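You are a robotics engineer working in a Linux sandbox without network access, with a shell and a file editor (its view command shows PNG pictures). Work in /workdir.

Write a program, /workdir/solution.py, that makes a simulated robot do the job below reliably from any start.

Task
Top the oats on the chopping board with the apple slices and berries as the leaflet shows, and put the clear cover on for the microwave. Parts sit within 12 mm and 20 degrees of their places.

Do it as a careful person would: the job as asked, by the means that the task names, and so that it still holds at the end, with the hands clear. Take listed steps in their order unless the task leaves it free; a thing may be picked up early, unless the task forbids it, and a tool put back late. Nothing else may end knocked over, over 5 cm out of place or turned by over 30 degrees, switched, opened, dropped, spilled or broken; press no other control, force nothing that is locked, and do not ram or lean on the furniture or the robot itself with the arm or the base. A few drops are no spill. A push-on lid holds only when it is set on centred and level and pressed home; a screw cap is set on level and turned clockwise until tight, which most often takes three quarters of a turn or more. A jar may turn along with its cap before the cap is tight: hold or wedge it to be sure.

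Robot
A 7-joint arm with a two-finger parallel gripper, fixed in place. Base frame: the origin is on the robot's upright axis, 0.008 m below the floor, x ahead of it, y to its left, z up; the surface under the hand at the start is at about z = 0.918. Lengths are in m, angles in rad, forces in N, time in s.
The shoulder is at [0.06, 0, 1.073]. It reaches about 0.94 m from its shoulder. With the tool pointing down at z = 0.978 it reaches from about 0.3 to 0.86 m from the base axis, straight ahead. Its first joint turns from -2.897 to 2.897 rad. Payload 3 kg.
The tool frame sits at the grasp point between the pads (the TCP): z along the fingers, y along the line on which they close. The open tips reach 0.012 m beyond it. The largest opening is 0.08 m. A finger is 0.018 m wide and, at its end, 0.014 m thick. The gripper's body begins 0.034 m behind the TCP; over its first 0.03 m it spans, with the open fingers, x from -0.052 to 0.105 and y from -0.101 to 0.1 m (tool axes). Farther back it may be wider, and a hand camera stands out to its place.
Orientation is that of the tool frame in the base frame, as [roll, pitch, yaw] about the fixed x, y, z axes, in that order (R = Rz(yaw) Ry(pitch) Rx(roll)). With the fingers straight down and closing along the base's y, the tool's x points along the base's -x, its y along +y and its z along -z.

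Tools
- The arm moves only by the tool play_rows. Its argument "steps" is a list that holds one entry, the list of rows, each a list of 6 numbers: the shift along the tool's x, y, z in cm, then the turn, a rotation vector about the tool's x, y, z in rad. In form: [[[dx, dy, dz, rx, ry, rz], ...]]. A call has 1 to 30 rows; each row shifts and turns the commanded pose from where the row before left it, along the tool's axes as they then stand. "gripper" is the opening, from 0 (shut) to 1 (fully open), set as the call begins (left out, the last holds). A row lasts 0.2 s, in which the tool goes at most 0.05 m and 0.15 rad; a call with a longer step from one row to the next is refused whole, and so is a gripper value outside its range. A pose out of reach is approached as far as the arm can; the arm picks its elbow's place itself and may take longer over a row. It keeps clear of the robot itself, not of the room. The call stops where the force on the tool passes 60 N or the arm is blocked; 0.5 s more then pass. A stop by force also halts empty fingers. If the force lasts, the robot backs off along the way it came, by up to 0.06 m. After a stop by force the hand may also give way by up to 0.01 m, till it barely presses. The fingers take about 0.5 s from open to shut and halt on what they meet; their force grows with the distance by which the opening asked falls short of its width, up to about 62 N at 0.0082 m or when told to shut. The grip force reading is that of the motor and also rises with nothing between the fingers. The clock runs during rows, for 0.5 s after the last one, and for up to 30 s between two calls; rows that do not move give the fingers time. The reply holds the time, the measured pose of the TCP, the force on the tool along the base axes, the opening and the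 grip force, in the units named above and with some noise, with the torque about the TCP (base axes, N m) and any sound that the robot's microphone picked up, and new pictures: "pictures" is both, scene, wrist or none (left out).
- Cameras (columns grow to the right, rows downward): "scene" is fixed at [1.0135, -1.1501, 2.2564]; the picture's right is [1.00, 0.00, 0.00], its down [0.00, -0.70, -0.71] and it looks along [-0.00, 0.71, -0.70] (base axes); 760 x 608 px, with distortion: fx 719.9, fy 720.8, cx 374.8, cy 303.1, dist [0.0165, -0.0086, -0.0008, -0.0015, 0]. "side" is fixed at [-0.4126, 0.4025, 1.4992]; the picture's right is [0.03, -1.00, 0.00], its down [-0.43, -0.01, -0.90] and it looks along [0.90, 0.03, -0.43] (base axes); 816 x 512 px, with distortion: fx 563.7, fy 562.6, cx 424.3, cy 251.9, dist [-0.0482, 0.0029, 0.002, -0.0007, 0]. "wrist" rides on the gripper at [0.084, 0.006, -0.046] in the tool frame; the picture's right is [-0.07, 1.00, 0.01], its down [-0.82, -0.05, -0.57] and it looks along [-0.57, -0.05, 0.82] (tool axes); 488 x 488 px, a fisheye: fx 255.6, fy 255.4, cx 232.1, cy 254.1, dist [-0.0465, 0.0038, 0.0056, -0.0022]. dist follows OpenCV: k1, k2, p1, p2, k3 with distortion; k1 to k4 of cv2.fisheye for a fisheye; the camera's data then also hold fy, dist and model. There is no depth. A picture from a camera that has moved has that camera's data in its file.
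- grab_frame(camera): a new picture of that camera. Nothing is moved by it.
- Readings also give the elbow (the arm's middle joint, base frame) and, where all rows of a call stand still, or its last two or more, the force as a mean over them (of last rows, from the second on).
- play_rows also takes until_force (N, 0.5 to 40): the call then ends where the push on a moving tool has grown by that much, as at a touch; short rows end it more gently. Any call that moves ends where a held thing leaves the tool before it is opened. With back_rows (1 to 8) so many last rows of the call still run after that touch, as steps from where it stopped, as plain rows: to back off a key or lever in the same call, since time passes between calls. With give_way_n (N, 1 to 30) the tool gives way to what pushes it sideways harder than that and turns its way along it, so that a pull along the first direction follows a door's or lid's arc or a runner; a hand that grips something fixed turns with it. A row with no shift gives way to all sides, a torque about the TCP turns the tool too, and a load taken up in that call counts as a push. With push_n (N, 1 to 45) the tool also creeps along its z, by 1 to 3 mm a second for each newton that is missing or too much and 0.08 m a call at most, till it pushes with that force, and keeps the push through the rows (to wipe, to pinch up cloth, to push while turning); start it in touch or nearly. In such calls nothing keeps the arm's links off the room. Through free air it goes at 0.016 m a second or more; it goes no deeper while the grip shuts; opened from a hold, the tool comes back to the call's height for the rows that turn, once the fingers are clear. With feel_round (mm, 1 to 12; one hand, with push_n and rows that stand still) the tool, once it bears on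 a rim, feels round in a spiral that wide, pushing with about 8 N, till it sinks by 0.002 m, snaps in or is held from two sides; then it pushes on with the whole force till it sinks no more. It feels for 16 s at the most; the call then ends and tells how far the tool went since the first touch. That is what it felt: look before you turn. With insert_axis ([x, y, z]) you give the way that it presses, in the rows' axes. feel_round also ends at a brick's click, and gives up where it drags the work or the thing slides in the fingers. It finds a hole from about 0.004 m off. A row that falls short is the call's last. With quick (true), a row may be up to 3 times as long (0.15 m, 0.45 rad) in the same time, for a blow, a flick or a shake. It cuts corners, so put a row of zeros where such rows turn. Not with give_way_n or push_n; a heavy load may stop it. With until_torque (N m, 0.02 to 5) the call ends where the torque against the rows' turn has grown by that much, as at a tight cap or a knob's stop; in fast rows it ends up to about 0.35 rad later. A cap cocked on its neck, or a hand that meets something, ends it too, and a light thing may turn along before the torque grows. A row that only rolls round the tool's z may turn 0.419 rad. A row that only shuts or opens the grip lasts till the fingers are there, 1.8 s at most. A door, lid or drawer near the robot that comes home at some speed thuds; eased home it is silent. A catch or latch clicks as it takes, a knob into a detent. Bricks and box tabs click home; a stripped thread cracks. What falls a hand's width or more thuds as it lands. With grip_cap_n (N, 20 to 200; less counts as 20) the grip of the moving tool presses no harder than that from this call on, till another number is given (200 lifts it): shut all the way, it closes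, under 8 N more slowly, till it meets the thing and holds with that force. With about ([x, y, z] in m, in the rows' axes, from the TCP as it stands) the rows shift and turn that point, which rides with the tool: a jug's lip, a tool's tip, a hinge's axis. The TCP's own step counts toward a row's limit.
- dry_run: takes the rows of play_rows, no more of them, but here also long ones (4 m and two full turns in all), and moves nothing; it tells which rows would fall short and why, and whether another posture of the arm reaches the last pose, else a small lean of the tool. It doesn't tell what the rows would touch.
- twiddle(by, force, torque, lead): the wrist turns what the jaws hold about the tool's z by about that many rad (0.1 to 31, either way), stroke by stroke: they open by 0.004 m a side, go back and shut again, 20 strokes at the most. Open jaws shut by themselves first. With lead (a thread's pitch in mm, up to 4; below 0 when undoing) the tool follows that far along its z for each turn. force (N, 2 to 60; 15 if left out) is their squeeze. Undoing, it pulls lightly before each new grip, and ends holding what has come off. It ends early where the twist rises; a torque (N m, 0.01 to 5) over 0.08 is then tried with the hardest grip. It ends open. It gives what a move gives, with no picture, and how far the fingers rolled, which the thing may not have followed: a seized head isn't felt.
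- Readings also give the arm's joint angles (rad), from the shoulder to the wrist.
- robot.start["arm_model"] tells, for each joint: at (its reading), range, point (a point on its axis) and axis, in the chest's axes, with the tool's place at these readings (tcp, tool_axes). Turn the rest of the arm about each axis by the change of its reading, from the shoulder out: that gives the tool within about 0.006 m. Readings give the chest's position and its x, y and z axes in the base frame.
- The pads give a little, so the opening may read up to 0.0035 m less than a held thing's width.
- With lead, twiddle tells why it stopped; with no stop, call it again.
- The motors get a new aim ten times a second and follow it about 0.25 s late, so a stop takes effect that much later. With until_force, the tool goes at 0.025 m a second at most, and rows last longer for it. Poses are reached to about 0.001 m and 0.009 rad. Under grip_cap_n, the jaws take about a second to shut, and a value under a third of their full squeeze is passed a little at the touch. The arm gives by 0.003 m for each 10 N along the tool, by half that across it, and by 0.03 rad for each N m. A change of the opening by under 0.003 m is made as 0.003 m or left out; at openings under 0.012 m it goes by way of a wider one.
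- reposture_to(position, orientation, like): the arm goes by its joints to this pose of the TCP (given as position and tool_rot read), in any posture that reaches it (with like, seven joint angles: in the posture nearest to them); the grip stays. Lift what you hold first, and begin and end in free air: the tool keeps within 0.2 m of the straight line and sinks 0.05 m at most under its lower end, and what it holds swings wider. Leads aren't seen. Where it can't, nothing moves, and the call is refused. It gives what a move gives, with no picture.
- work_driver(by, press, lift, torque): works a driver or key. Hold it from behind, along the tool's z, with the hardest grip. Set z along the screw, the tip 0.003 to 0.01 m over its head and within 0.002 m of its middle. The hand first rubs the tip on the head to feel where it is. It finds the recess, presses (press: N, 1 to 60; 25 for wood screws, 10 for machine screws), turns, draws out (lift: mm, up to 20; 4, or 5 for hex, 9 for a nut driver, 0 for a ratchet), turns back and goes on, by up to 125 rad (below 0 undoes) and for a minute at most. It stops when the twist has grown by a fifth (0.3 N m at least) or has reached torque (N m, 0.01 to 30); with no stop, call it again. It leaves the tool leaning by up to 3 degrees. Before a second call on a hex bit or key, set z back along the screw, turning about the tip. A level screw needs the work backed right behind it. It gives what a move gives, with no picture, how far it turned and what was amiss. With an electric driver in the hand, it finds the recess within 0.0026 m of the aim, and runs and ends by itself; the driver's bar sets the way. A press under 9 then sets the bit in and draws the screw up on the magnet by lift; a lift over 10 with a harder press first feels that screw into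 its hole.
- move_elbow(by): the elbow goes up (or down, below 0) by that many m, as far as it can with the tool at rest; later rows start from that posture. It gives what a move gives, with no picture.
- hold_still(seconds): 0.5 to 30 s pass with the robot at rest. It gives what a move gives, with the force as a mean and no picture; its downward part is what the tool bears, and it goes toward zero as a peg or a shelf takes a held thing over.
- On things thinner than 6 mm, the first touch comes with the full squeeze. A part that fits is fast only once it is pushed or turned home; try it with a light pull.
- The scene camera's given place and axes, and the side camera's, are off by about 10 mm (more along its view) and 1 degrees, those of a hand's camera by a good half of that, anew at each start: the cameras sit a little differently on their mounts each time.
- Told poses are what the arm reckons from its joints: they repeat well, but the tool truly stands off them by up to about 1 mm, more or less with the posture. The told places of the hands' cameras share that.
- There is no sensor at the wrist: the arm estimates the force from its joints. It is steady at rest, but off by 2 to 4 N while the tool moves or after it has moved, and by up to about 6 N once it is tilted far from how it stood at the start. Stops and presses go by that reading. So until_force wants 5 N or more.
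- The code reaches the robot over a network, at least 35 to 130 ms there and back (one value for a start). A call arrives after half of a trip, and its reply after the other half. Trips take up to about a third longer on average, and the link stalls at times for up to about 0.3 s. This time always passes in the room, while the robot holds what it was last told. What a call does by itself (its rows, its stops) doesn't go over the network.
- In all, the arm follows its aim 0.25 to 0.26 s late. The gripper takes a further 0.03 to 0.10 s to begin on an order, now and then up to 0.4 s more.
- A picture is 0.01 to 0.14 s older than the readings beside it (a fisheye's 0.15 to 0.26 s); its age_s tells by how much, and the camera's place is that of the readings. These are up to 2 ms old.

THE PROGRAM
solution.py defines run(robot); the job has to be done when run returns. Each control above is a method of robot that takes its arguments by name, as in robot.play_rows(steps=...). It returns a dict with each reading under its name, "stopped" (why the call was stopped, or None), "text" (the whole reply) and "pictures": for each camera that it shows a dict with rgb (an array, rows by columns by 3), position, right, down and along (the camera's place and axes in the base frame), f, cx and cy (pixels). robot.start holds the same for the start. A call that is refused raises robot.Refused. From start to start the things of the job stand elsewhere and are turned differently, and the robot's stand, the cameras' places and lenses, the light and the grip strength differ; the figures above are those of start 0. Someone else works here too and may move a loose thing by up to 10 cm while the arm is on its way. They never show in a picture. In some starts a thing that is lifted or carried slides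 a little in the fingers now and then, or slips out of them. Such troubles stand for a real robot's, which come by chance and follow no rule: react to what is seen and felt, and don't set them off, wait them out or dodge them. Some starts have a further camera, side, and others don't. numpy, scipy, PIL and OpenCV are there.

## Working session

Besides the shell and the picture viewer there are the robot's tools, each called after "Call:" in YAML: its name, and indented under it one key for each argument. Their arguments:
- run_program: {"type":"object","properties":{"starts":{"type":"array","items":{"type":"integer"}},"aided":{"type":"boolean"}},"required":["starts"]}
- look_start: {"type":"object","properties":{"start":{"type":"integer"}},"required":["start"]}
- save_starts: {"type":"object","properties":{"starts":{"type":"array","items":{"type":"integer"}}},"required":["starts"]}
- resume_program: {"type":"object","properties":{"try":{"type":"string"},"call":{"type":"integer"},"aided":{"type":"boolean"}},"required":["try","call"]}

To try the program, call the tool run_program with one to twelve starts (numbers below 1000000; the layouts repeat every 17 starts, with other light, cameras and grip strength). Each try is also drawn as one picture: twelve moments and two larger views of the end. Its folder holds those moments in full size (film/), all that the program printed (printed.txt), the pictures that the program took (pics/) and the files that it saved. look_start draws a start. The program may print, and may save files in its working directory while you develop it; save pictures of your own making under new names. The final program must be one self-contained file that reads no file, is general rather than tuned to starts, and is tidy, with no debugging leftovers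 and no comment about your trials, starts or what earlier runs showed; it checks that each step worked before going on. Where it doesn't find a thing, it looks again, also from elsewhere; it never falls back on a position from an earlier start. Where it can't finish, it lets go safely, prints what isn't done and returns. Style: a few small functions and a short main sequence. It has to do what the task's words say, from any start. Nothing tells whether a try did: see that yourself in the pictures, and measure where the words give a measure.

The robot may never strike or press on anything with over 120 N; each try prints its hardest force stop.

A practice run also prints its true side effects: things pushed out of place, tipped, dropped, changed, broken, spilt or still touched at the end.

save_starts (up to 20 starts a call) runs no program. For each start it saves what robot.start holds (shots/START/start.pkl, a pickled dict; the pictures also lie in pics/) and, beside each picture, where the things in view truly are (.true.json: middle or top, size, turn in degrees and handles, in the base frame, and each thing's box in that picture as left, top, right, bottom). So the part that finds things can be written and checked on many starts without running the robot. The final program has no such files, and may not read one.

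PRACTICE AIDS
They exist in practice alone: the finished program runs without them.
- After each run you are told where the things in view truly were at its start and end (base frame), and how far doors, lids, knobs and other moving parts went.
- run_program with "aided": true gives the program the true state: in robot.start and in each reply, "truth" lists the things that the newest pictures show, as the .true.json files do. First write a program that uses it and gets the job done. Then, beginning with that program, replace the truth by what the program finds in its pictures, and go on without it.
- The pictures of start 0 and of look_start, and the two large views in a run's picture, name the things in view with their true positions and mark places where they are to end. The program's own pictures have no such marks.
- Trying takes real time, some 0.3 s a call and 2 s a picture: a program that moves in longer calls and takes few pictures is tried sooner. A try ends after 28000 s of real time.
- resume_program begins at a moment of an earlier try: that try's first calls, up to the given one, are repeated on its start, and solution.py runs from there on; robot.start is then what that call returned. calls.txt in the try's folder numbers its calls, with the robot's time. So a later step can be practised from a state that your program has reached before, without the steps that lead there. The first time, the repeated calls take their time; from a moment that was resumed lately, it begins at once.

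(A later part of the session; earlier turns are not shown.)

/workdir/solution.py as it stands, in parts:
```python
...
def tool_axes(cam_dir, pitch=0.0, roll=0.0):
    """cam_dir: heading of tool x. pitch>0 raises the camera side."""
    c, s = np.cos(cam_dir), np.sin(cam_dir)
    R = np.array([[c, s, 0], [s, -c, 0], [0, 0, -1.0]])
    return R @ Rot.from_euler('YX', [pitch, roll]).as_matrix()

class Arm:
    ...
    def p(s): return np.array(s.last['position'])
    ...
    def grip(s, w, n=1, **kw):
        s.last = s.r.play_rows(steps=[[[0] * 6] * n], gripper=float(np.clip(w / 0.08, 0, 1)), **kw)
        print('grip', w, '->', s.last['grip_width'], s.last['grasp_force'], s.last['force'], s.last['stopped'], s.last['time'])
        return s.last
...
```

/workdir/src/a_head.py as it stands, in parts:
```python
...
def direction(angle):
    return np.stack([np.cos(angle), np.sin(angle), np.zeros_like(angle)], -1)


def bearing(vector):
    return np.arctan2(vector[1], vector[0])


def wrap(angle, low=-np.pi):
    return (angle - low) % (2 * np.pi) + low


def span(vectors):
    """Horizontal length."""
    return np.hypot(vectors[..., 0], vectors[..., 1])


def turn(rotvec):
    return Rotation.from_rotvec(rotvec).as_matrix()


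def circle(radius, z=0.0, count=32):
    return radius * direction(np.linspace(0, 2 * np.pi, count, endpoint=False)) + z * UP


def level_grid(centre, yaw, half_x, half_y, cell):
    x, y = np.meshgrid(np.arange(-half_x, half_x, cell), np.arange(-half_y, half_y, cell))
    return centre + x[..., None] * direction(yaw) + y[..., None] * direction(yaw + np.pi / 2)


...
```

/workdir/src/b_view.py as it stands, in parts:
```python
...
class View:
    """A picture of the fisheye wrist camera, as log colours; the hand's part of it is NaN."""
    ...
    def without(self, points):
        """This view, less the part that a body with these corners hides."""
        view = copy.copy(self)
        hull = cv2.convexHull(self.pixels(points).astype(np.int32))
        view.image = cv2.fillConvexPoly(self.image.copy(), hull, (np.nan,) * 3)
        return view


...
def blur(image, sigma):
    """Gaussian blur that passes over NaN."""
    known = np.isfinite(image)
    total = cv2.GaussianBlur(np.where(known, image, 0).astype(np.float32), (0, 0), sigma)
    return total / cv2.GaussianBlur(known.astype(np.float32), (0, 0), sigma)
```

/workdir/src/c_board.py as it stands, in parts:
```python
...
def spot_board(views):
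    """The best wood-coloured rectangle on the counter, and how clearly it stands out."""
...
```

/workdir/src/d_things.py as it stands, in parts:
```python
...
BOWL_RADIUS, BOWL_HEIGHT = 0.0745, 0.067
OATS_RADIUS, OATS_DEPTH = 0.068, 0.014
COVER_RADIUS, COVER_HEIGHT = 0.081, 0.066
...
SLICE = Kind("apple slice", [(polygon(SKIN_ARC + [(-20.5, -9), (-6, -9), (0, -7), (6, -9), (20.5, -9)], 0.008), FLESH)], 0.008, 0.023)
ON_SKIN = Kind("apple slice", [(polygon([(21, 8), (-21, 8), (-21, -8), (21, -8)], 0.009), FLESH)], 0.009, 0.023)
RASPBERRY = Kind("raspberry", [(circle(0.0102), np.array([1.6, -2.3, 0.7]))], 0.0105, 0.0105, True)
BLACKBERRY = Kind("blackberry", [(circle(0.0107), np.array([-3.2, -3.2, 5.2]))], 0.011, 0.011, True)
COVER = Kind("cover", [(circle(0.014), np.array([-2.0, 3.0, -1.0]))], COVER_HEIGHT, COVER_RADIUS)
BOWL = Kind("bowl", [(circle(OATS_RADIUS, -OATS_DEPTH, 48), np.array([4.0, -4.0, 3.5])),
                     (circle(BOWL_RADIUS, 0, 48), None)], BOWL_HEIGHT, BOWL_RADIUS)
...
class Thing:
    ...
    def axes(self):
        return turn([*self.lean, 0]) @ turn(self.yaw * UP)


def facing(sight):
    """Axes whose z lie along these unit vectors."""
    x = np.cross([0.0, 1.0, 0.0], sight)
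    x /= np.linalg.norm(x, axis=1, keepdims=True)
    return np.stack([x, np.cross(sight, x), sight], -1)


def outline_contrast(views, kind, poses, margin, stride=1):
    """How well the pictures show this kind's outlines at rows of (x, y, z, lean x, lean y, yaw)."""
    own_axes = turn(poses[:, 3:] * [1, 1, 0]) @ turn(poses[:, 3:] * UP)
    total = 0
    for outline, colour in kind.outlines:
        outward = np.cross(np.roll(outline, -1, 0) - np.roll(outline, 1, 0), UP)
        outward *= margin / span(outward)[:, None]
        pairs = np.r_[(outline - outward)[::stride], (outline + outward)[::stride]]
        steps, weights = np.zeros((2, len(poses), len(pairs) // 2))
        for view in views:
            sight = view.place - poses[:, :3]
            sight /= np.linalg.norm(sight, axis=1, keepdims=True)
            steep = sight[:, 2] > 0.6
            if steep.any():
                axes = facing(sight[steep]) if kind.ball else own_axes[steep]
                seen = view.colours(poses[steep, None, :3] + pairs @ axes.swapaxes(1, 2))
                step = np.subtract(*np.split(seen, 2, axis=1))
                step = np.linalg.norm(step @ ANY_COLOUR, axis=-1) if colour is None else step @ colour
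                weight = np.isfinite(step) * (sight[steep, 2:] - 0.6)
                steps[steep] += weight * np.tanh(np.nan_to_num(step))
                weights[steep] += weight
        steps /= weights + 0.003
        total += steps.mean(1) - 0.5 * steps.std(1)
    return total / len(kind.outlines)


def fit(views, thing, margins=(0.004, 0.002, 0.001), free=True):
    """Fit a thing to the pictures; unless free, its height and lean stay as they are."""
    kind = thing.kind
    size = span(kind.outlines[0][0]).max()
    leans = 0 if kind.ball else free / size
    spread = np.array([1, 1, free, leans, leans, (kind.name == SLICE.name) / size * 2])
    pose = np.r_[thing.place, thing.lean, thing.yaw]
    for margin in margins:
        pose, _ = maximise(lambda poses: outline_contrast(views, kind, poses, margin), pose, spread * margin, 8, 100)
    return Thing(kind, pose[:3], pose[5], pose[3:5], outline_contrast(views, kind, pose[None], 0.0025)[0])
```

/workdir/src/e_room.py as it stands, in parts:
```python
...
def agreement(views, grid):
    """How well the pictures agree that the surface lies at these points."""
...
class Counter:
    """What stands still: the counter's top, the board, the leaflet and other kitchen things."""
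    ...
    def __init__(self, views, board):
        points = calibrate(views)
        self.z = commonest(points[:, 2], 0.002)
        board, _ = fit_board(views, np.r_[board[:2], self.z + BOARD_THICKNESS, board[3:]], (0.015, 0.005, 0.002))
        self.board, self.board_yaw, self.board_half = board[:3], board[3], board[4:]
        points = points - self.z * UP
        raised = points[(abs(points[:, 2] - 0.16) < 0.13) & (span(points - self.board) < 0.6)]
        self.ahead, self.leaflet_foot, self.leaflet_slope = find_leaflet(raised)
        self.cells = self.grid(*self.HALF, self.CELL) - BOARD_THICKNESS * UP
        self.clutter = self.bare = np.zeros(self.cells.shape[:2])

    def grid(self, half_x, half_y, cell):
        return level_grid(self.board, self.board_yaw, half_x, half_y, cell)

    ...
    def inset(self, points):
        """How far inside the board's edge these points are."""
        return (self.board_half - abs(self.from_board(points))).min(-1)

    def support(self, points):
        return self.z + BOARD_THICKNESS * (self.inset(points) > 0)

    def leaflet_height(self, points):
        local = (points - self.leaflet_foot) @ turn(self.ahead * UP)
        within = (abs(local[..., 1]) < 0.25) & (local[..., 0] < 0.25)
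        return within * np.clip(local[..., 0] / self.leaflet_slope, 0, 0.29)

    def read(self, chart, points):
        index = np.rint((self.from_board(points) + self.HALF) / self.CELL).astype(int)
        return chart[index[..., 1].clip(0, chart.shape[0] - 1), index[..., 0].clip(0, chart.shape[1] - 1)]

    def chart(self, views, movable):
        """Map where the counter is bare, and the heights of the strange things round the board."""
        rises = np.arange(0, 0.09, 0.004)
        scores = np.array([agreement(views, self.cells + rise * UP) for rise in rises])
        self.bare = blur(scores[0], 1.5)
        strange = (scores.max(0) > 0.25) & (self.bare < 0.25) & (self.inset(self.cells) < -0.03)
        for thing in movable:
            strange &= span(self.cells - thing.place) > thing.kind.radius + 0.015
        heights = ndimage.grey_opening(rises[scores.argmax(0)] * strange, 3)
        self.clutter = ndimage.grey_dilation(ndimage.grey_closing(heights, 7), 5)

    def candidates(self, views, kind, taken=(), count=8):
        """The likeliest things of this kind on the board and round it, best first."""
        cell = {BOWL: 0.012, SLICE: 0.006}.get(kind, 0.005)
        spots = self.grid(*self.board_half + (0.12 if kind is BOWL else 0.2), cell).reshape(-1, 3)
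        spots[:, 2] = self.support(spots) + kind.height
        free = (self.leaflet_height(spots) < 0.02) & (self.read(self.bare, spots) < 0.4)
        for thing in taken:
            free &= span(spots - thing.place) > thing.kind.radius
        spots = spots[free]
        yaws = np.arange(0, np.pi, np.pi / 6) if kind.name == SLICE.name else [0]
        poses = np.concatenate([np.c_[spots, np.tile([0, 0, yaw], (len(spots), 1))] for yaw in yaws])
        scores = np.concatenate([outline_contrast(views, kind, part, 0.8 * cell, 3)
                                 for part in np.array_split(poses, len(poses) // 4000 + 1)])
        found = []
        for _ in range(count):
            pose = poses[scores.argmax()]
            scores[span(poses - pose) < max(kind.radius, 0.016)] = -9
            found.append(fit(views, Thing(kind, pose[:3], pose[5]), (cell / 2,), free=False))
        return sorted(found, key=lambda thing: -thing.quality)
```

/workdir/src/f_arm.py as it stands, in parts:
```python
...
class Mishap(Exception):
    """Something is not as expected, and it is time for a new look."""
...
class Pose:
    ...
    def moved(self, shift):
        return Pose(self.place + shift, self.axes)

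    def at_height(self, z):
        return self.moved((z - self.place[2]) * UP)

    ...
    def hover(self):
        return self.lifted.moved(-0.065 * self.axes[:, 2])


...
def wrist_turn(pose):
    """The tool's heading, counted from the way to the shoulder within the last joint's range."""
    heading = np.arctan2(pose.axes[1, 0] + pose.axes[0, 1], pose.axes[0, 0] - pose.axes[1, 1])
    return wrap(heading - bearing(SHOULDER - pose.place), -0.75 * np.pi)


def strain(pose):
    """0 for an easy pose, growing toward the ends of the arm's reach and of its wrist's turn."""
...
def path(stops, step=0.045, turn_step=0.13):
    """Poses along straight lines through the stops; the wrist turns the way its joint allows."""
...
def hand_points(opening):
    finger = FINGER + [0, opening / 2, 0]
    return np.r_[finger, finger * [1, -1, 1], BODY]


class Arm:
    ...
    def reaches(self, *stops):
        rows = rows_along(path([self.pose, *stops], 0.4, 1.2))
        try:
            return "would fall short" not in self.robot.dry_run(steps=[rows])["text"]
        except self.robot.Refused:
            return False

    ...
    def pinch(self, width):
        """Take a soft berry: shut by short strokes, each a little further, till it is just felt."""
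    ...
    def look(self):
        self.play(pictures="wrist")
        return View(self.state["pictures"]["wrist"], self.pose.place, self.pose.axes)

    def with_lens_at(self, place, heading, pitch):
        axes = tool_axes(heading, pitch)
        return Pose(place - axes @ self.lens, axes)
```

View /workdir/v/a.png

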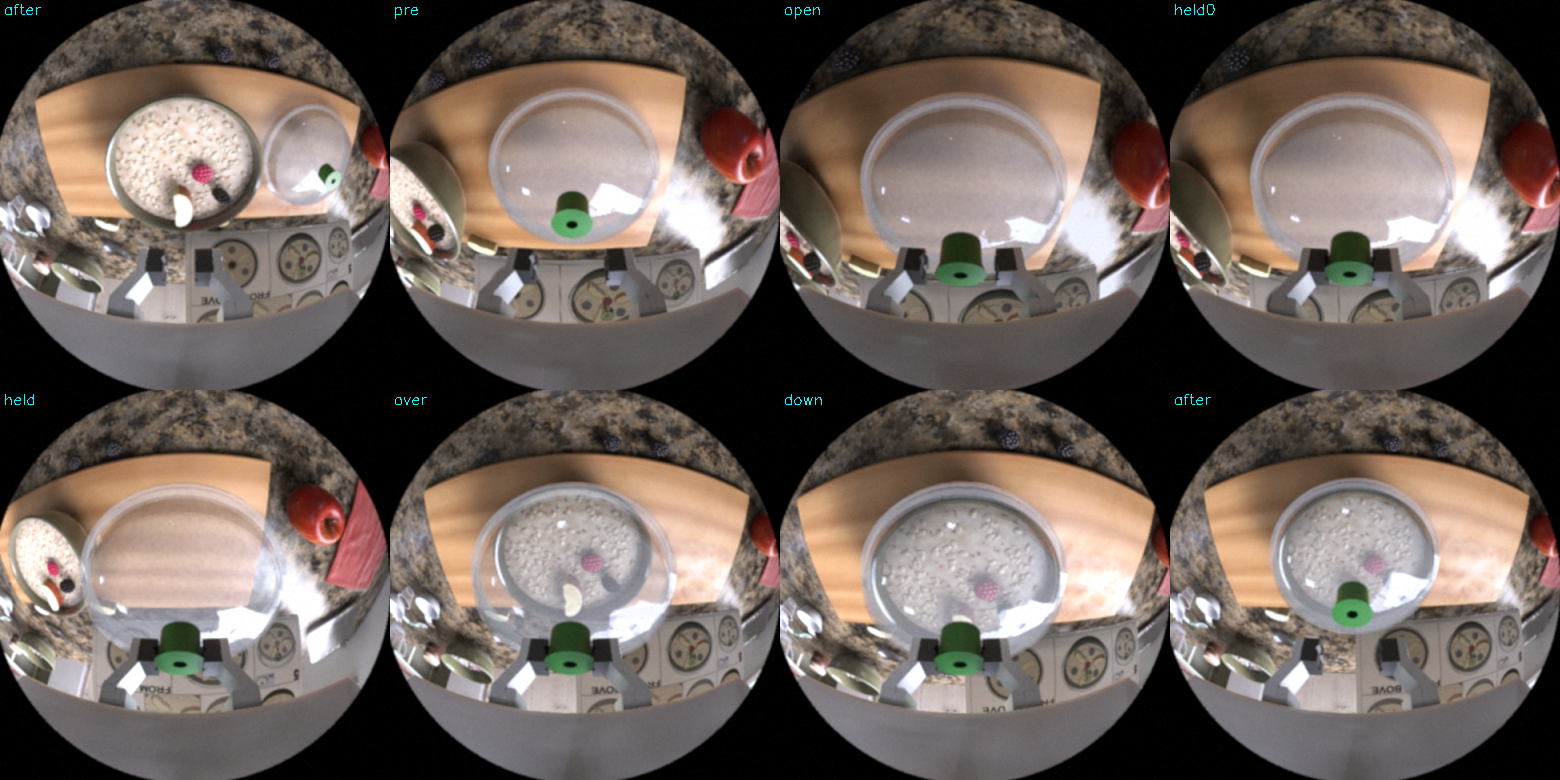

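```bash
cd /workdir && python3 - <<'E'
s=open('src/d_things.py').read()
s=s.replace('''[(circle(0.014), np.array([-2.0, 3.0, -1.0]))], COVER''','''[(circle(0.014), np.array([-2.0, 3.3, -1.0])),
                       (circle(0.0038), np.array([0.0, -2.0, 0.0]))], COVER''')
s=s.replace("steep = sight[:, 2] > 0.6","steep = sight[:, 2] > 0.48").replace("(sight[steep, 2:] - 0.6)","(sight[steep, 2:] - 0.45) ** 2")
s=s.replace('''        steps /= weights + 0.003
        total += steps.mean(1) - 0.5 * steps.std(1)
''','''        steps /= weights
        share_seen = np.minimum((weights > 0).mean(1) / 0.7, 1)
        total += share_seen * np.nan_to_num(np.nanmean(steps, 1) - 0.5 * np.nanstd(steps, 1))
''')
s=s.replace('''        return turn([*self.lean, 0]) @ turn(self.yaw * UP)
''','''        return turn([*self.lean, 0]) @ turn(self.yaw * UP)

    @property
    def hull(self):
        """Points round the thing's body."""
        kind = self.kind
        if kind is BOWL:
            points = np.concatenate([circle(radius, z) for z, radius in zip(*BOWL_PROFILE)])
        else:
            points = np.r_[circle(kind.radius, -kind.height, 24), circle(kind.radius / 2, -kind.height, 12)]
        return self.place + points @ self.axes.T

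    def room(self, points):
        """The points' distance from the thing, in units of the distance one would like to keep."""
        x, y, z = np.moveaxis((points - self.place) @ self.axes, -1, 0)
        radius = np.hypot(x, y)
        if self.kind.ball:
            return (np.hypot(radius, np.maximum(z, 0)) - self.kind.radius) / 0.005
        if self.kind is BOWL:
            outside = np.maximum(radius - np.interp(z + 0.02, *BOWL_PROFILE), z) / 0.012
            return np.maximum(outside, np.minimum((OATS_RADIUS - radius) / 0.006, (z + OATS_DEPTH) / 0.002))
        if self.kind is COVER:
            return np.minimum(np.maximum(radius - COVER_RADIUS, z + 0.02), np.maximum(radius - 0.02, z)) / 0.012
        beside = np.maximum(abs(x) - 0.023, abs(y) - 0.009)
        if self.kind is SLICE:
            beside = np.maximum(beside, 0.016 * (np.hypot(x / 0.0228, (y + 0.0045) / 0.0135) - 1))
        return np.maximum(beside, z - self.kind.height) / 0.003
''')
s=s.replace("OATS_RADIUS, OATS_DEPTH =","BOWL_PROFILE = [-0.067, -0.05, -0.025, 0.0], [0.04, 0.058, 0.07, 0.075]  # heights and radii\nOATS_RADIUS, OATS_DEPTH =")
open('src/d_things.py','w').write(s)
s=open('src/e_room.py').read()
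s=s[:s.index("    def candidates")].replace("(self.inset(points) > 0)","(self.inset(points) > -0.005)")+'''    def spots(self, margin, cell):
        """Where something may stand, on the board and round it."""
        spots = self.grid(*self.board_half + margin, cell).reshape(-1, 3)
        spots[:, 2] = self.support(spots)
        return spots[(self.leaflet_height(spots) < 0.02) & (self.read(self.bare, spots) < 0.4)]

    def rooms(self, points):
        """As Thing.room, for the counter's top, the board, and what stands round it."""
        height = points[..., 2] - self.z
        around = np.maximum(self.read(self.clutter, points), self.leaflet_height(points))
        return [height / 0.002, np.maximum(-self.inset(points) / 0.004, (height - BOARD_THICKNESS) / 0.002),
                np.where(around > 0.02, (height - around) / 0.025, 1)]


'''
open('src/e_room.py','w').write(s)
s=open('src/d_things.py').read()
s+='''def search(views, kind, spots, cell, count):
    """The likeliest things of a kind that stand on these spots, best first."""
    is_slice = kind in SLICES
    poses = np.concatenate([np.c_[spots + kind.height * UP, np.tile([0, 0, yaw], (len(spots), 1))]
                            for yaw in np.arange(6 if is_slice else 1) * np.pi / 6])
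    scores = np.concatenate([outline_contrast(views, kind, part, 0.8 * cell, 3)
                             for part in np.array_split(poses, len(poses) // 4000 + 1)])
    found = []
    for _ in range(count):
        pose = poses[scores.argmax()]
        scores[span(poses - pose) < max(kind.radius, 0.016)] = -9
        guesses = [(SLICE, 0), (SLICE, np.pi), (ON_SKIN, 0)] if kind is SLICE else [(kind, 0)]
        fits = [fit(views, Thing(face, pose[:3], pose[5] + flip), (cell / 2,), free=False) for face, flip in guesses]
        found.append(max(fits, key=quality))
    return sorted(found, key=quality, reverse=True)


def quality(thing):
    return thing.quality


def apart(thing, others):
    """Whether the thing's middle is outside all of the others."""
    return all(span(thing.place - other.place) > 0.014 and other.room(thing.place) > 1 for other in others)


'''
s=s.replace("RASPBERRY = ","SLICES = SLICE, ON_SKIN\nRASPBERRY = ").replace("(kind.name == SLICE.name)","(kind in SLICES)")
open('src/d_things.py','w').write(s)
E
cat > src/g_kitchen.py <<'E'
# ---------------------------------------------------------------- looking and getting about

STOCK = {RASPBERRY: 1, SLICE: 3, BLACKBERRY: 3}
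CLEARLY_SEEN = {SLICE: 0.55, ON_SKIN: 0.55, RASPBERRY: 0.5, BLACKBERRY: 0.4, BOWL: 0.42, COVER: 0.4}


def outward(place):
    return bearing(place - SHOULDER) - 0.1


def find_board(arm):
    views = []
    for azimuths in ((0.1, 0.6, 1.1), (1.5, 0.85, 0.35, -0.4), (-0.9, -1.4)):
        for index, azimuth in enumerate(azimuths):
            lens = SHOULDER + 0.42 * direction(azimuth) + 0.25 * UP
            arm.go(arm.with_lens_at(lens, azimuth + np.pi, (0.1, 0.3)[index % 2]))
            views.append(arm.look())
        board, contrast = spot_board(views)
        if contrast > 0.45:
            return board, views
    raise Mishap("the chopping board was not found")


def survey_views(arm, board, jitter=0.0):
    """Pictures from along the board's near side, back along its far side and over its middle."""
    back = wrap(board[3] + np.pi / 2, bearing(board) - np.pi / 2)
    back -= np.pi * (back > bearing(board) + np.pi / 2)
    stations = [(right, -0.15, back + np.pi, pitch) for right, pitch in ((-0.26, 0.5), (-0.085, 0), (0.085, 0.5), (0.26, 0))]
    stations += [(right, 0.12, None, 0.6) for right in (0.28, 0.14, 0, -0.14, -0.28)]
    stations += [(-0.1, 0, back - np.pi / 2, 0.2), (0.2, 0, back + np.pi, 0.1)]
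    views = []
    for right, far, heading, pitch in stations:
        right += RNG.uniform(-jitter, jitter)
        lens = board[:3] + right * direction(back - np.pi / 2) + far * direction(back) + 0.236 * UP
        arm.go(arm.with_lens_at(lens, outward(lens) if heading is None else heading, pitch))
        views.append(arm.look())
    return views


class Kitchen:
    """What is known of the work place, and the looks and moves that rest on it."""

    def __init__(self, arm):
        self.arm = arm
        self.bowl = self.cover = self.held = None
        self.load = np.zeros((0, 3))  # the held thing's hull in the tool's axes
        self.fruit, self.false_leads = [], []
        self.board, views = find_board(arm)
        views += survey_views(arm, self.board)
        self.counter = Counter(views, self.board)
        self.first_views = views

    @property
    def things(self):
        return [thing for thing in (self.bowl, self.cover, *self.fruit) if thing and thing is not self.held]

    def in_bowl(self, thing):
        return thing.kind not in (BOWL, COVER) and span(thing.place - self.bowl.place) < 0.064

    def crowding(self, poses, points, but=None):
        """For each pose, the cost of coming so near to things with these points of the tool."""
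        points = np.array([pose.place + points @ pose.axes.T for pose in poses])
        rooms = self.counter.rooms(points) + [thing.room(points) for thing in self.things if thing is not but]
        least = np.min(rooms, axis=2)
        return np.where(least.min(0) < 0.2, np.inf, (np.maximum(1 - least, 0) ** 2).sum(0))

    def in_free_air(self, poses):
        points = np.r_[hand_points(self.arm.opening), self.load]
        return self.crowding([pose.moved(-0.01 * UP) for pose in poses], points) == 0

    def route(self, start, goal):
        """The stops of the lowest way to the goal that passes over everything."""
        for z in self.counter.z + np.arange(0.11, 0.36, 0.02):
            stops = [pose.at_height(max(z, pose.place[2])) for pose in (start, goal)]
            if self.in_free_air(path(stops, 0.02)).all():
                break
        return [stop for stop, end in zip(stops, (start, goal)) if stop.place[2] > end.place[2] + 0.001] + [goal]

    def travel(self, goal):
        if not self.arm.go(*self.route(self.arm.pose, goal)):
            raise Mishap(self.arm.state["stopped"])

    def look_round(self, thing):
        """Three pictures from over a thing."""
        views = []
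        for shift in circle(0.055, 0.165, 3) @ turn(RNG.uniform(0, 2.1) * UP):
            lens = thing.place + shift
            poses, costs = [], []
            for back, rise, heading, pitch in itertools.product((0, 0.05, 0.1), (0, 0.04, 0.08), range(12), (0.3, 0)):
                place = lens - back * direction(outward(lens)) + rise * UP
                poses.append(self.arm.with_lens_at(place, heading * np.pi / 6, pitch))
                twist = abs(wrist_turn(poses[-1]) - wrist_turn(self.arm.pose))
                costs.append(strain(poses[-1]) + 10 * (back + rise) + 0.1 * twist - 0.3 * pitch)
            self.travel(next((poses[i] for i in np.argsort(costs) if self.in_free_air([poses[i]])), self.arm.pose))
            views.append(self.arm.look())
        return views

    def past_bowl(self, views):
        return [view.without(self.bowl.hull) for view in views]

    def measure(self, views, thing):
        """Fit a thing closely; one that is nearly level on its support is taken to be just that."""
        floor = self.bowl.place[2] - OATS_DEPTH if self.in_bowl(thing) else self.counter.support(thing.place)
        rest = floor + thing.kind.height
        if not thing.kind.ball:
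            thing = fit(views, thing, (0.01, 0.005, 0.003, 0.0015) if thing.kind is BOWL else (0.004, 0.002, 0.001))
            if span(thing.lean) > (0.07 if thing.kind is BOWL else 0.2) or abs(thing.place[2] - rest) > 0.006:
                return thing
        level = Thing(thing.kind, np.r_[thing.place[:2], rest], thing.yaw)
        return fit(views, level, (0.002, 0.0015), free=False)

    def find_fruit(self, views, spots, wanted, least):
        found = []
        for kind, count in wanted.items():
            leads = search(views, kind, spots, 0.005, count + 4) if count else []
            for lead in leads:
                lead.quality -= 0.15 * sum(span(lead.place - place) < 0.015 for place in self.false_leads)
            for lead in sorted(leads, key=quality, reverse=True):
                if count and lead.quality > least[lead.kind] and apart(lead, found):
                    found.append(lead)
                    count -= 1
        return found

    def survey(self):
        """Find the bowl, the cover and all the fruit anew."""
        counter, arm = self.counter, self.arm
        if not self.first_views:
            arm.go(arm.pose.at_height(max(counter.z + 0.17, arm.pose.place[2])))
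            self.travel(Pose(counter.board + 0.2 * UP - 0.1 * direction(counter.ahead), tool_axes(counter.ahead + np.pi)))
        views, self.first_views = self.first_views or survey_views(arm, self.board, 0.03), None
        counter.sweep(views)
        self.bowl = search(views, BOWL, counter.spots(0.14, 0.012), 0.012, 3)[0]
        self.cover = search(views, COVER, counter.spots(0.16, 0.005), 0.005, 4)[0]
        self.fruit = []
        counter.chart(self.things)
        self.inspect_bowl()
        spots = counter.spots(0.2, 0.005)
        spots = spots[(span(spots - self.bowl.place) > 0.064) & (span(spots - self.cover.place) > COVER_RADIUS)]
        missing = {kind: count - sum(f.kind.name == kind.name for f in self.fruit) for kind, count in STOCK.items()}
        least = {kind: level - 0.15 for kind, level in CLEARLY_SEEN.items()}
        self.fruit += self.find_fruit(self.past_bowl(views), spots, missing, least)
        counter.chart(self.things)

    def inspect(self, thing):
        """Measure a thing from close by; returns the pictures."""
        views = self.look_round(thing)
        kind = SLICE if thing.kind in SLICES else thing.kind
        cell = 0.008 if kind is BOWL else 0.004
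        clear = views if kind in (BOWL, COVER) else self.past_bowl(views)
        spots = level_grid(thing.place - kind.height * UP, 0, 5 * cell, 5 * cell, cell).reshape(-1, 3)
        seen = self.measure(clear, search(clear, kind, spots, cell, 1)[0])
        if seen.quality < CLEARLY_SEEN[seen.kind]:
            self.false_leads.append(thing.place)
            raise Mishap(f"the {kind.name} is not where it was seen")
        vars(thing).update(vars(seen))
        return views

    def inspect_bowl(self):
        """Measure the bowl and the fruit in it."""
        views = self.inspect(self.bowl)
        spots = level_grid(-OATS_DEPTH * UP, 0, 0.06, 0.06, 0.004).reshape(-1, 3)
        spots = self.bowl.place + spots[span(spots) < 0.06] @ self.bowl.axes.T
        found = [self.measure(views, lead) for lead in self.find_fruit(views, spots, STOCK, CLEARLY_SEEN)]
        self.fruit = [thing for thing in self.fruit if not self.in_bowl(thing)] + found

    def glance(self, thing, least):
        """How far a thing has shifted, by one picture from here; None if it is not seen."""
        views = [self.arm.look()]
        if thing in self.fruit and not self.in_bowl(thing):
            views = self.past_bowl(views)
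        seen = fit(views, thing, (0.002, 0.0015), free=False)
        return span(seen.place - thing.place) if seen.quality > least else np.inf


E
python3 - <<'E'
s=open('/workdir/src/e_room.py').read()
i=s.index("    def chart("); j=s.index("    def spots(")
s=s[:i]+'''    def sweep(self, views):
        """Map where the counter is bare, and the heights of what stands off the board."""
        rises = np.arange(0, 0.09, 0.004)
        scores = np.array([agreement(views, self.cells + rise * UP) for rise in rises])
        self.bare = blur(scores[0], 1.5)
        solid = (scores.max(0) > 0.25) & (self.bare < 0.25) & (self.inset(self.cells) < -0.03)
        self.heights = ndimage.grey_closing(ndimage.grey_opening(rises[scores.argmax(0)] * solid, 3), 7)

    def chart(self, known):
        """Keep as clutter the heights that belong to none of the known things."""
        strange = np.all([span(self.cells - thing.place) > thing.kind.radius + 0.012 for thing in known], 0)
        self.clutter = ndimage.grey_dilation(self.heights * strange, 5)

'''+s[j:]
s=s.replace("self.clutter = self.bare =","self.clutter = self.heights = self.bare =")
open('/workdir/src/e_room.py','w').write(s)
E
cat > src/h_handle.py <<'E'
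# ---------------------------------------------------------------- handling

@dataclass
class Grasp:
    pose: Pose
    width: float  # of the thing between the pads
    slack: float  # how much wider the jaws come in
    cost: float


@dataclass
class Goal:
    place: np.ndarray
    axes: np.ndarray
    cost: float = 0.0


def ways_to_take(thing):
    kind, round_about = thing.kind, np.arange(24) * np.pi / 12
    if kind is COVER:
        for heading in round_about:
            yield Grasp(Pose(thing.place - 0.005 * UP, thing.axes @ tool_axes(heading)), 0.028, 0.02, 0)
    elif kind is BOWL:
        for angle, side in itertools.product(round_about, (1, -1)):
            place = thing.place + thing.axes @ (0.0725 * direction(angle) + 0.002 * UP)
            yield Grasp(Pose(place, thing.axes @ tool_axes(angle + side * np.pi / 2, 0, 0.2 * side)), 0.004, 0.016, 0)
    else:
        grips = [(h, 2 * kind.radius) for h in round_about] if kind.ball else zip(round_about[::6], (0.018, 0.046) * 2)
        pitches = (0, 0.25, 0.5, 0.75, -0.25, -0.45)
        for (heading, width), pitch, lift, slack in itertools.product(grips, pitches, (4, 6.5, 9), (0.013, 0.006)):
            cost = 0.4 * abs(pitch) + 0.004 * (lift - 4) ** 2 * (1 + 4 * kind.ball) + 0.3 * (slack < 0.01)
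            yield Grasp(Pose(thing.place + lift / 1000 * UP, thing.axes @ tool_axes(heading, pitch)), width, slack, cost)


def pose_costs(kitchen, poses, opening, thing):
    """What it costs to go down to each of these poses for a thing."""
    costs = np.array([strain(pose) + strain(pose.hover) / 2 for pose in poses])
    for share in (0, 0.4, 0.7):
        open_ = np.flatnonzero(np.isfinite(costs))
        if len(open_):
            on_the_way = [poses[i].moved(share * (poses[i].hover.place - poses[i].place)) for i in open_]
            costs[open_] += kitchen.crowding(on_the_way, hand_points(opening), thing)
    return costs


def ranked_grasps(kitchen, thing):
    grasps = list(ways_to_take(thing))
    for opening in {grasp.width + grasp.slack for grasp in grasps}:
        alike = [grasp for grasp in grasps if grasp.width + grasp.slack == opening]
        for grasp, cost in zip(alike, pose_costs(kitchen, [grasp.pose for grasp in alike], opening, thing)):
            grasp.cost += cost + 0.01 * abs(wrist_turn(grasp.pose) - wrist_turn(kitchen.arm.pose))
    return sorted((grasp for grasp in grasps if np.isfinite(grasp.cost)), key=lambda grasp: grasp.cost)


def ranked_releases(kitchen, thing, grasp, goals):
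    """(cost, tool pose) of the best few ways to set down the grasped thing at one of the goals."""
    offset, axes = (grasp.pose.place - thing.place) @ thing.axes, thing.axes.T @ grasp.pose.axes
    poses = [Pose(goal.place + goal.axes @ offset, goal.axes @ axes) for goal in goals]
    costs = pose_costs(kitchen, poses, grasp.width + 0.003, thing) + [goal.cost for goal in goals]
    costs += [0.01 * abs(wrist_turn(pose) - wrist_turn(grasp.pose)) for pose in poses]
    return [(costs[i], poses[i]) for i in np.argsort(costs)[:3] if np.isfinite(costs[i])]


def plan(kitchen, thing, goals):
    """The best grasp and release within the arm's reach, or None."""
    options = []
    for grasp in ranked_grasps(kitchen, thing)[:max(6, 6000 // len(goals))]:
        if len(options) > 8 and grasp.cost > min(option[0] for option in options):
            break
        options += [(grasp.cost + cost, grasp, pose) for cost, pose in ranked_releases(kitchen, thing, grasp, goals)]
    for _, grasp, release in sorted(options, key=lambda option: option[0])[:20]:
        if kitchen.arm.reaches(grasp.pose.hover, grasp.pose, grasp.pose.hover, release.hover, release):
            return grasp, release
    return None


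def descend(arm, pose, force=7):
    """Go down to a pose gently; returns how far above it the hand was stopped."""
    arm.go(pose.lifted, pose, until_force=force)
    return np.linalg.norm(arm.pose.place - pose.place)


def back_off(kitchen, opening):
    arm = kitchen.arm
    arm.grip(opening)
    kitchen.held, kitchen.load = None, np.zeros((0, 3))
    arm.go(arm.pose.lifted, arm.pose.hover)


def take(kitchen, thing, grasp):
    arm, opening = kitchen.arm, grasp.width + grasp.slack
    arm.grip(opening + 0.0035)
    arm.grip(opening)
    kitchen.travel(grasp.pose.hover)
    if kitchen.glance(thing, 0.15) > 0.005:
        raise Mishap(f"the {thing.kind.name} is no longer where it was")
    if descend(arm, grasp.pose) < 0.003:
        if thing.kind.ball:
            arm.pinch(grasp.width)
        else:
            arm.grip(0, 60 if thing.kind is BOWL else 20)
    if not arm.holds or abs(arm.opening - grasp.width) > 0.006:
        back_off(kitchen, opening)
        raise Mishap(f"the {thing.kind.name} was not gripped")
    kitchen.held, kitchen.load = thing, (thing.hull - arm.pose.place) @ arm.pose.axes
    if not arm.go(grasp.pose.lifted, grasp.pose.hover):
        raise Mishap(arm.state["stopped"])


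def set_down(kitchen, thing, grasp, release, goals):
    """Bring the held thing to its place; where that fails, measure the bowl again and replan."""
    arm = kitchen.arm
    for _ in range(4):
        kitchen.travel(release.hover)
        at_bowl = thing is not kitchen.bowl and span(release.place - kitchen.bowl.place) < BOWL_RADIUS
        if not at_bowl or kitchen.glance(kitchen.bowl, 0.2) < 0.004:
            if descend(arm, release) < 0.006 or not arm.holds:
                return
            arm.go(arm.pose.lifted, release.hover)
        if thing is not kitchen.bowl:
            kitchen.inspect_bowl()
        _, release = (ranked_releases(kitchen, thing, grasp, goals()) or [(0, release)])[0]
    raise Mishap(f"the {thing.kind.name} could not be set down")


def carry(kitchen, thing, goals):
    """Move a thing to one of the goals(); False if the hand has no way to do that."""
    planned = plan(kitchen, thing, goals())
    if not planned:
        return False
    (grasp, release), arm = planned, kitchen.arm
    try:
        take(kitchen, thing, grasp)
        set_down(kitchen, thing, grasp, release, goals)
    except Mishap:
        if arm.holds:
            kitchen.travel(grasp.pose.hover)
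            descend(arm, grasp.pose)
        raise
    finally:
        if kitchen.held:
            thing.place = arm.pose.place + arm.pose.axes @ grasp.pose.axes.T @ (thing.place - grasp.pose.place)
            back_off(kitchen, grasp.width + (0.003 if thing.kind.ball else 0.007))
    return True


def free_goals(kitchen, thing):
    """Roomy places on the board, for a slice to be laid flat or a thing to be out of the way."""
    counter, kind = kitchen.counter, thing.kind
    spots = counter.grid(*counter.board_half - (0.045 if kind in (BOWL, COVER) else 0.035), 0.01).reshape(-1, 3)
    others = [other for other in kitchen.things if other is not thing and not kitchen.in_bowl(other)]
    gaps = np.min([span(spots - other.place) - other.kind.radius for other in others], 0) - kind.radius
    costs = 20 * np.maximum(0.06 - gaps, 0) + 9 * (gaps < 0.01) + (10 if kind is BOWL else 1) * span(spots - thing.place)
    yaws = [thing.yaw] if kind is BOWL else np.arange(8) * np.pi / 4
    rolls = (-1.5, -1.2, 1.2, 1.5) if kind is ON_SKIN else (0,)
    goals = []
    for _ in range(3):
        best = costs.argmin()
        for yaw, roll in itertools.product(yaws, rolls):
            place = spots[best] + (kind.height + (0.003 if roll else 0.0005)) * UP
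            goals.append(Goal(place, turn(yaw * UP) @ turn([roll, 0, 0]), costs[best]))
        costs[span(spots - spots[best]) < 0.05] = np.inf
    return goals


def set_aside(kitchen, thing):
    """Move a thing to a roomy place; if the hand cannot get at it, move its nearest neighbour."""
    if carry(kitchen, thing, lambda: free_goals(kitchen, thing)):
        return
    others = [other for other in (*kitchen.fruit, kitchen.cover) if other is not thing]
    nearest = min(others, key=lambda other: span(other.place - thing.place) - other.kind.radius)
    if not kitchen.in_bowl(nearest):
        kitchen.inspect(nearest)
    if not carry(kitchen, nearest, lambda: free_goals(kitchen, nearest)):
        raise Mishap(f"the hand cannot get at the {thing.kind.name}")


E
cat > src/i_job.py <<'E'
# ---------------------------------------------------------------- the job

# The leaflet's steps: kind, distance from the bowl's middle, angle from the way the reader faces.
# Slices lie along their radius, with the skin to the anticlockwise side.
THIRD = 2 * np.pi / 3
LEAFLET = ([(SLICE, 0.040, k * THIRD) for k in range(3)] + [(RASPBERRY, 0.0, 0.0)]
           + [(BLACKBERRY, 0.044, (k + 0.5) * THIRD) for k in range(3)])
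COVER_SEAT = COVER_HEIGHT - 0.009  # the knob's top over the rim


def shown(kitchen, step):
    """A fruit as the leaflet shows it."""
    kind, radius, angle = step
    angle += kitchen.counter.ahead
    return Thing(kind, kitchen.bowl.place + radius * direction(angle) + (kind.height - OATS_DEPTH) * UP, angle)


def sits_as(fruit, model):
    turned = not fruit.kind.ball and np.hypot(wrap(fruit.yaw - model.yaw), span(fruit.lean)) > 0.22
    return fruit.kind is model.kind and np.linalg.norm(fruit.place - model.place) < 0.008 and not turned


def topping_goals(model):
    """A fruit's place, and as second best a little beside or above it."""
    if not model.kind.ball:
        return [Goal(model.place + drop * UP, model.axes, 150 * drop) for drop in (0.0005, 0.003)]
    shifts = np.r_[np.zeros((1, 3)), circle(0.004, 0, 6)]
    return [Goal(model.place + shift + drop * UP, turn(yaw * UP), 100 * span(shift) + 150 * drop)
            for yaw in np.arange(36) * np.pi / 18
            for shift, drop in [(shift, 0.0005) for shift in shifts] + [(0 * UP, 0.012), (0 * UP, 0.015)]]


def serve(kitchen, step):
    """Make one move toward having this step's fruit in its place."""
    models = [shown(kitchen, other) for other in LEAFLET]
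    spare = [fruit for fruit in kitchen.fruit
             if fruit.kind.name == step[0].name and not any(sits_as(fruit, model) for model in models)]
    if not spare:
        raise Mishap(f"no {step[0].name} was found")
    fruit = max(spare, key=lambda fruit: fruit.quality + kitchen.in_bowl(fruit))
    if not kitchen.in_bowl(fruit):
        kitchen.inspect(fruit)
    if fruit.kind is not step[0] or not carry(kitchen, fruit, lambda: topping_goals(shown(kitchen, step))):
        set_aside(kitchen, fruit)
    kitchen.inspect_bowl()


def covered(kitchen):
    miss = kitchen.cover.place - kitchen.bowl.place - COVER_SEAT * UP
    return span(miss) < 0.006 and abs(miss[2]) < 0.004


def put_cover_on(kitchen):
    def goals():
        seat = kitchen.bowl.place + COVER_SEAT * UP
        return [Goal(seat, turn(yaw * UP)) for yaw in np.arange(12) * np.pi / 6]

    kitchen.inspect(kitchen.cover)
    if not carry(kitchen, kitchen.cover, goals):
        raise Mishap("the hand cannot get at the cover")
    kitchen.inspect(kitchen.cover)


def open_steps(kitchen):
    return [step for step in LEAFLET if not any(sits_as(fruit, shown(kitchen, step)) for fruit in kitchen.fruit)]


def next_move(kitchen):
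    bowl, steps = kitchen.bowl, open_steps(kitchen)
    if span(bowl.lean) or abs(kitchen.counter.inset(bowl.place)) < 0.02:
        set_aside(kitchen, bowl)
        kitchen.inspect_bowl()
    elif steps:
        serve(kitchen, steps[0])
    else:
        put_cover_on(kitchen)


def run(robot):
    arm = Arm(robot)
    try:
        kitchen = Kitchen(arm)
    except Mishap as mishap:
        print(f"Nothing is done: {mishap}.")
        return
    known = False
    for _ in range(MOST_MOVES):
        try:
            if not known:
                kitchen.survey()
            known = True
            if covered(kitchen):
                break
            next_move(kitchen)
        except (Mishap, robot.Refused) as mishap:
            print(f"Looking again: {mishap}.")
            known = False
    left = [step[0].name for step in open_steps(kitchen)] + ["cover"] * (not covered(kitchen))
    print(f"Not in place: {', '.join(left)}." if left else "The oats are topped and covered.")
E
sed -i 's/^COVER_SEAT = .*/&\nMOST_MOVES = 18/' src/i_job.py
cat > dev.py <<'E'


# ======== development wrapper
import pickle, sys, traceback
_LOG=[]; _T={'truth':[], 'all':[]}
np.set_printoptions(suppress=True,precision=4,linewidth=200)
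_N={'bowl':'oat bowl','cover':'microwave cover'}
def _d(t):
    s=f"{t.kind.name[:5]}{'(skin)' if t.kind is ON_SKIN else ''} {t.place.round(4)} y{np.degrees(t.yaw):.0f} l{np.degrees(span(t.lean)):.0f} q{t.quality:.2f}"
    c=[x for x in _T['truth'] if x['name']==_N.get(t.kind.name,t.kind.name)]
    if c:
        x=min(c,key=lambda x:span(x['centre']-t.place)); p=t.place-(t.axes[:,2]*t.kind.height/2 if t.kind in (BOWL,COVER) else 0)
        s+=f" err{((p-x['centre'])*1000).round(1)} tilt{x.get('tilt')}"
    return s
def _p(p):
    e=np.degrees(Rotation.from_matrix(p.axes).as_euler('ZYX')); return f"{p.place.round(4)} h{e[0]:.0f} p{-e[1]:.0f} r{np.degrees(wrap(np.radians(e[2])-np.pi)):.0f} w{np.degrees(wrist_turn(p)):.0f}"
def _wrap(obj,name,after):
    f=getattr(obj,name) if obj else globals()[name]
    def g(*a,**k):
        r=f(*a,**k); after(r,*a,**k); return r
    setattr(obj,name,g) if obj else globals().__setitem__(name,g)
_T['n']=0
def _play(r,arm,rows=None,**k):
    s=arm.state; _T['n']+=1
    if s.get('truth') and 'pictures' in k: _T['truth']=s['truth']
    if s['stopped']: print('  STOP',_T['n'],s['stopped'],s['position'],s['force'],s['grip_width'],s['grasp_force'])
    if 'gripper' in k: print(f"  g{k['gripper']*80:.1f}>{s['grip_width']*1000:.1f}@{s['grasp_force']}",end='')
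_wrap(Arm,'play',_play)
def _look(r,arm):
    _LOG.append(dict(tag=[f.name for f in traceback.extract_stack() if f.name not in('g','_look')][-3:],pic=arm.state['pictures']['wrist'],p=arm.pose.place,R=arm.pose.axes,truth=arm.state.get('truth'),w=arm.opening,n=_T['n'],t=arm.state['time'],f=arm.state['grasp_force']))
_wrap(Arm,'look',_look)
def _reach(r,arm,*s):
    _T['n']+=1
    if not r: print('  unreachable',_p(s[1]),_p(s[-1]))
_wrap(Arm,'reaches',_reach)
_wrap(Kitchen,'measure',lambda r,k,v,t: print(f'\n  m{len(_LOG)}',_d(r),end=''))
_wrap(Kitchen,'survey',lambda r,k: print('\nSURVEY',_T['n'],round(k.counter.z,4),round(np.degrees(k.counter.ahead)),*['\n   '+_d(t).split(' err')[0] for t in k.things]))
_fit=fit
def _keep(r,*a,**k): _T['fit']=r
_wrap(None,'fit',_keep)
_wrap(Kitchen,'glance',lambda r,k,t,*a: print(f'\n  glance{len(_LOG)}',r if not isinstance(r,float) else round(r*1000,1),_d(_T['fit']),'grip',k.arm.opening,k.arm.state['grasp_force']))
_wrap(None,'plan',lambda r,k,t,g: print('\nPLAN',_T['n'],'t',k.arm.state['time'],t.kind.name,r and f"{_p(r[0].pose)} wd{r[0].width} sl{r[0].slack} c{r[0].cost:.2f} -> {_p(r[1])}"))
_wrap(None,'descend',lambda r,arm,p,*a: print('  down',((arm.pose.place-p.place)*1000).round(1),arm.state['force'],end=''))
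_run=run
def run(robot):
    out=sys.stdout; sys.stdout=open('log.txt','w')
    try: _run(robot)
    except Exception: traceback.print_exc(file=sys.stdout)
    finally:
        sys.stdout.close(); sys.stdout=out; pickle.dump(dict(L=_LOG,fix=View.mount_error),open('log.pkl','wb'))
    import re
    print(' / '.join(re.findall(r'(?:Looking again|Not in place|Nothing is|The oats are|\w*Error).*',open('log.txt').read()))[-700:])
E
cat > mk.sh <<'E'
cd /workdir; if [ "$1" = final ]; then cat src/*.py > solution.py; else cat src/*.py dev.py > solution.py; fi; python3 -c "import solution"; wc -l solution.py
E
sh mk.sh
```

```text
1109 solution.py
```

Call:
run_program:
  starts: [0]
  aided: true

```text
start 0: the program ran to its end; ended at 1355 s after 768 calls; force stops 0; side effects: none; picture: runs/013_start0/film.png
truly, at the start (base frame, m): oat bowl middle [0.487, 0.49, 0.967], turned -59.0 degrees; apple slice middle [0.482, 0.647, 0.941], turned 151.0 degrees; blackberry middle [0.537, 0.284, 0.944], turned 176.0 degrees; apple slice middle [0.37, 0.444, 0.941], turned -168.0 degrees; blackberry middle [0.581, 0.562, 0.944], turned -32.0 degrees; apple slice middle [0.532, 0.359, 0.941], turned -96.0 degrees; blackberry middle [0.456, 0.267, 0.929], turned 151.0 degrees; raspberry middle [0.6, 0.413, 0.944], turned -128.0 degrees; microwave cover middle [0.228, 0.563, 0.966], turned 60.0 degrees; chopping board middle [0.415, 0.545, 0.926], turned -40.0 degrees
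truly, at the end (base frame, m): oat bowl middle [0.487, 0.49, 0.967], turned -59.0 degrees; apple slice middle [0.482, 0.647, 0.941], turned 151.0 degrees; blackberry middle [0.537, 0.284, 0.944], turned 176.0 degrees; apple slice middle [0.37, 0.444, 0.941], turned -168.0 degrees; blackberry middle [0.581, 0.562, 0.944], turned -32.0 degrees; apple slice middle [0.532, 0.359, 0.941], turned -96.0 degrees; blackberry middle [0.456, 0.267, 0.929], turned 151.0 degrees; raspberry middle [0.6, 0.413, 0.944], turned -128.0 degrees; microwave cover middle [0.228, 0.563, 0.966], turned 60.0 degrees; chopping board middle [0.415, 0.545, 0.926], turned -40.0 degrees; leaflet middle [0.469, 0.837, 1.049], turned -40.0 degrees; spoon middle [0.699, 0.659, 0.926], turned -151.0 degrees; quarter-cup measure middle [0.784, 0.423, 0.93], turned 14.0 degrees; apple middle [0.12, 0.707, 0.951], turned -65.0 degrees; breakfast bowl middle [0.844, 0.571, 0.952], turned -141.0 degrees; small plastic cup middle [0.776, 0.346, 0.936], turned -102.0 degrees
truly, parts that move: kitchen scale tare button slides from 0 (shut) to 2 (open) mm: -0 at the start, -0 to -0 on the way, -0 at the end
t at the apple slice. / Looking again: the hand cannot get at the apple slice. / Looking again: the hand cannot get at the apple slice. / Looking again: the hand cannot get at the apple slice. / Looking again: the hand cannot get at the apple slice. / Looking again: the hand cannot get at the apple slice. / Looking again: the hand cannot get at the apple slice. / Looking again: the hand cannot get at the apple slice. / Looking again: the hand cannot get at the apple slice. / Looking again: the hand cannot get at the apple slice. / Looking again: the hand cannot get at the apple slice. / Not in place: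 apple slice, apple slice, apple slice, raspberry, blackberry, blackberry, blackberry, cover.
```

```bash
cd /workdir && head -22 runs/013_start0/log.txt; wc -l src/*
```

```text
  m17 bowl [0.4872 0.4896 0.9989] y0 l0 q0.87 err[ 0.2 -0.4 -1.6] tilt0
SURVEY 34 0.9179 50 
   bowl [0.4872 0.4896 0.9989] y0 l0 q0.87 
   cover [0.2283 0.563  0.9979] y0 l0 q0.79 
   raspb [0.6007 0.4124 0.9424] y0 l0 q0.79 
   apple [0.482  0.647  0.9399] y151 l0 q0.98 
   apple [0.5325 0.3581 0.9399] y264 l0 q0.94 
   apple [0.3703 0.4441 0.9399] y192 l0 q0.92 
   black [0.5367 0.2841 0.9429] y0 l0 q0.88 
   black [0.5813 0.562  0.9429] y0 l0 q0.88 
   black [0.4557 0.266  0.9289] y0 l0 q0.83

  m20 apple [0.482  0.6473 0.9399] y151 l0 q0.98 err[ 0.   0.3 -1.1] tilt0
PLAN 40 t 76.0 apple slice None

PLAN 40 t 76.0 apple slice None

  m23 black [0.5814 0.5616 0.9429] y0 l0 q0.92 err[ 0.4 -0.4 -1.1] tilt0
PLAN 46 t 83.6 blackberry None
Looking again: the hand cannot get at the apple slice.

   64 src/a_head.py
  109 src/b_view.py
   46 src/c_board.py
  150 src/d_things.py
   96 src/e_room.py
  141 src/f_arm.py
  174 src/g_kitchen.py
  177 src/h_handle.py
  100 src/i_job.py
 1057 total
```

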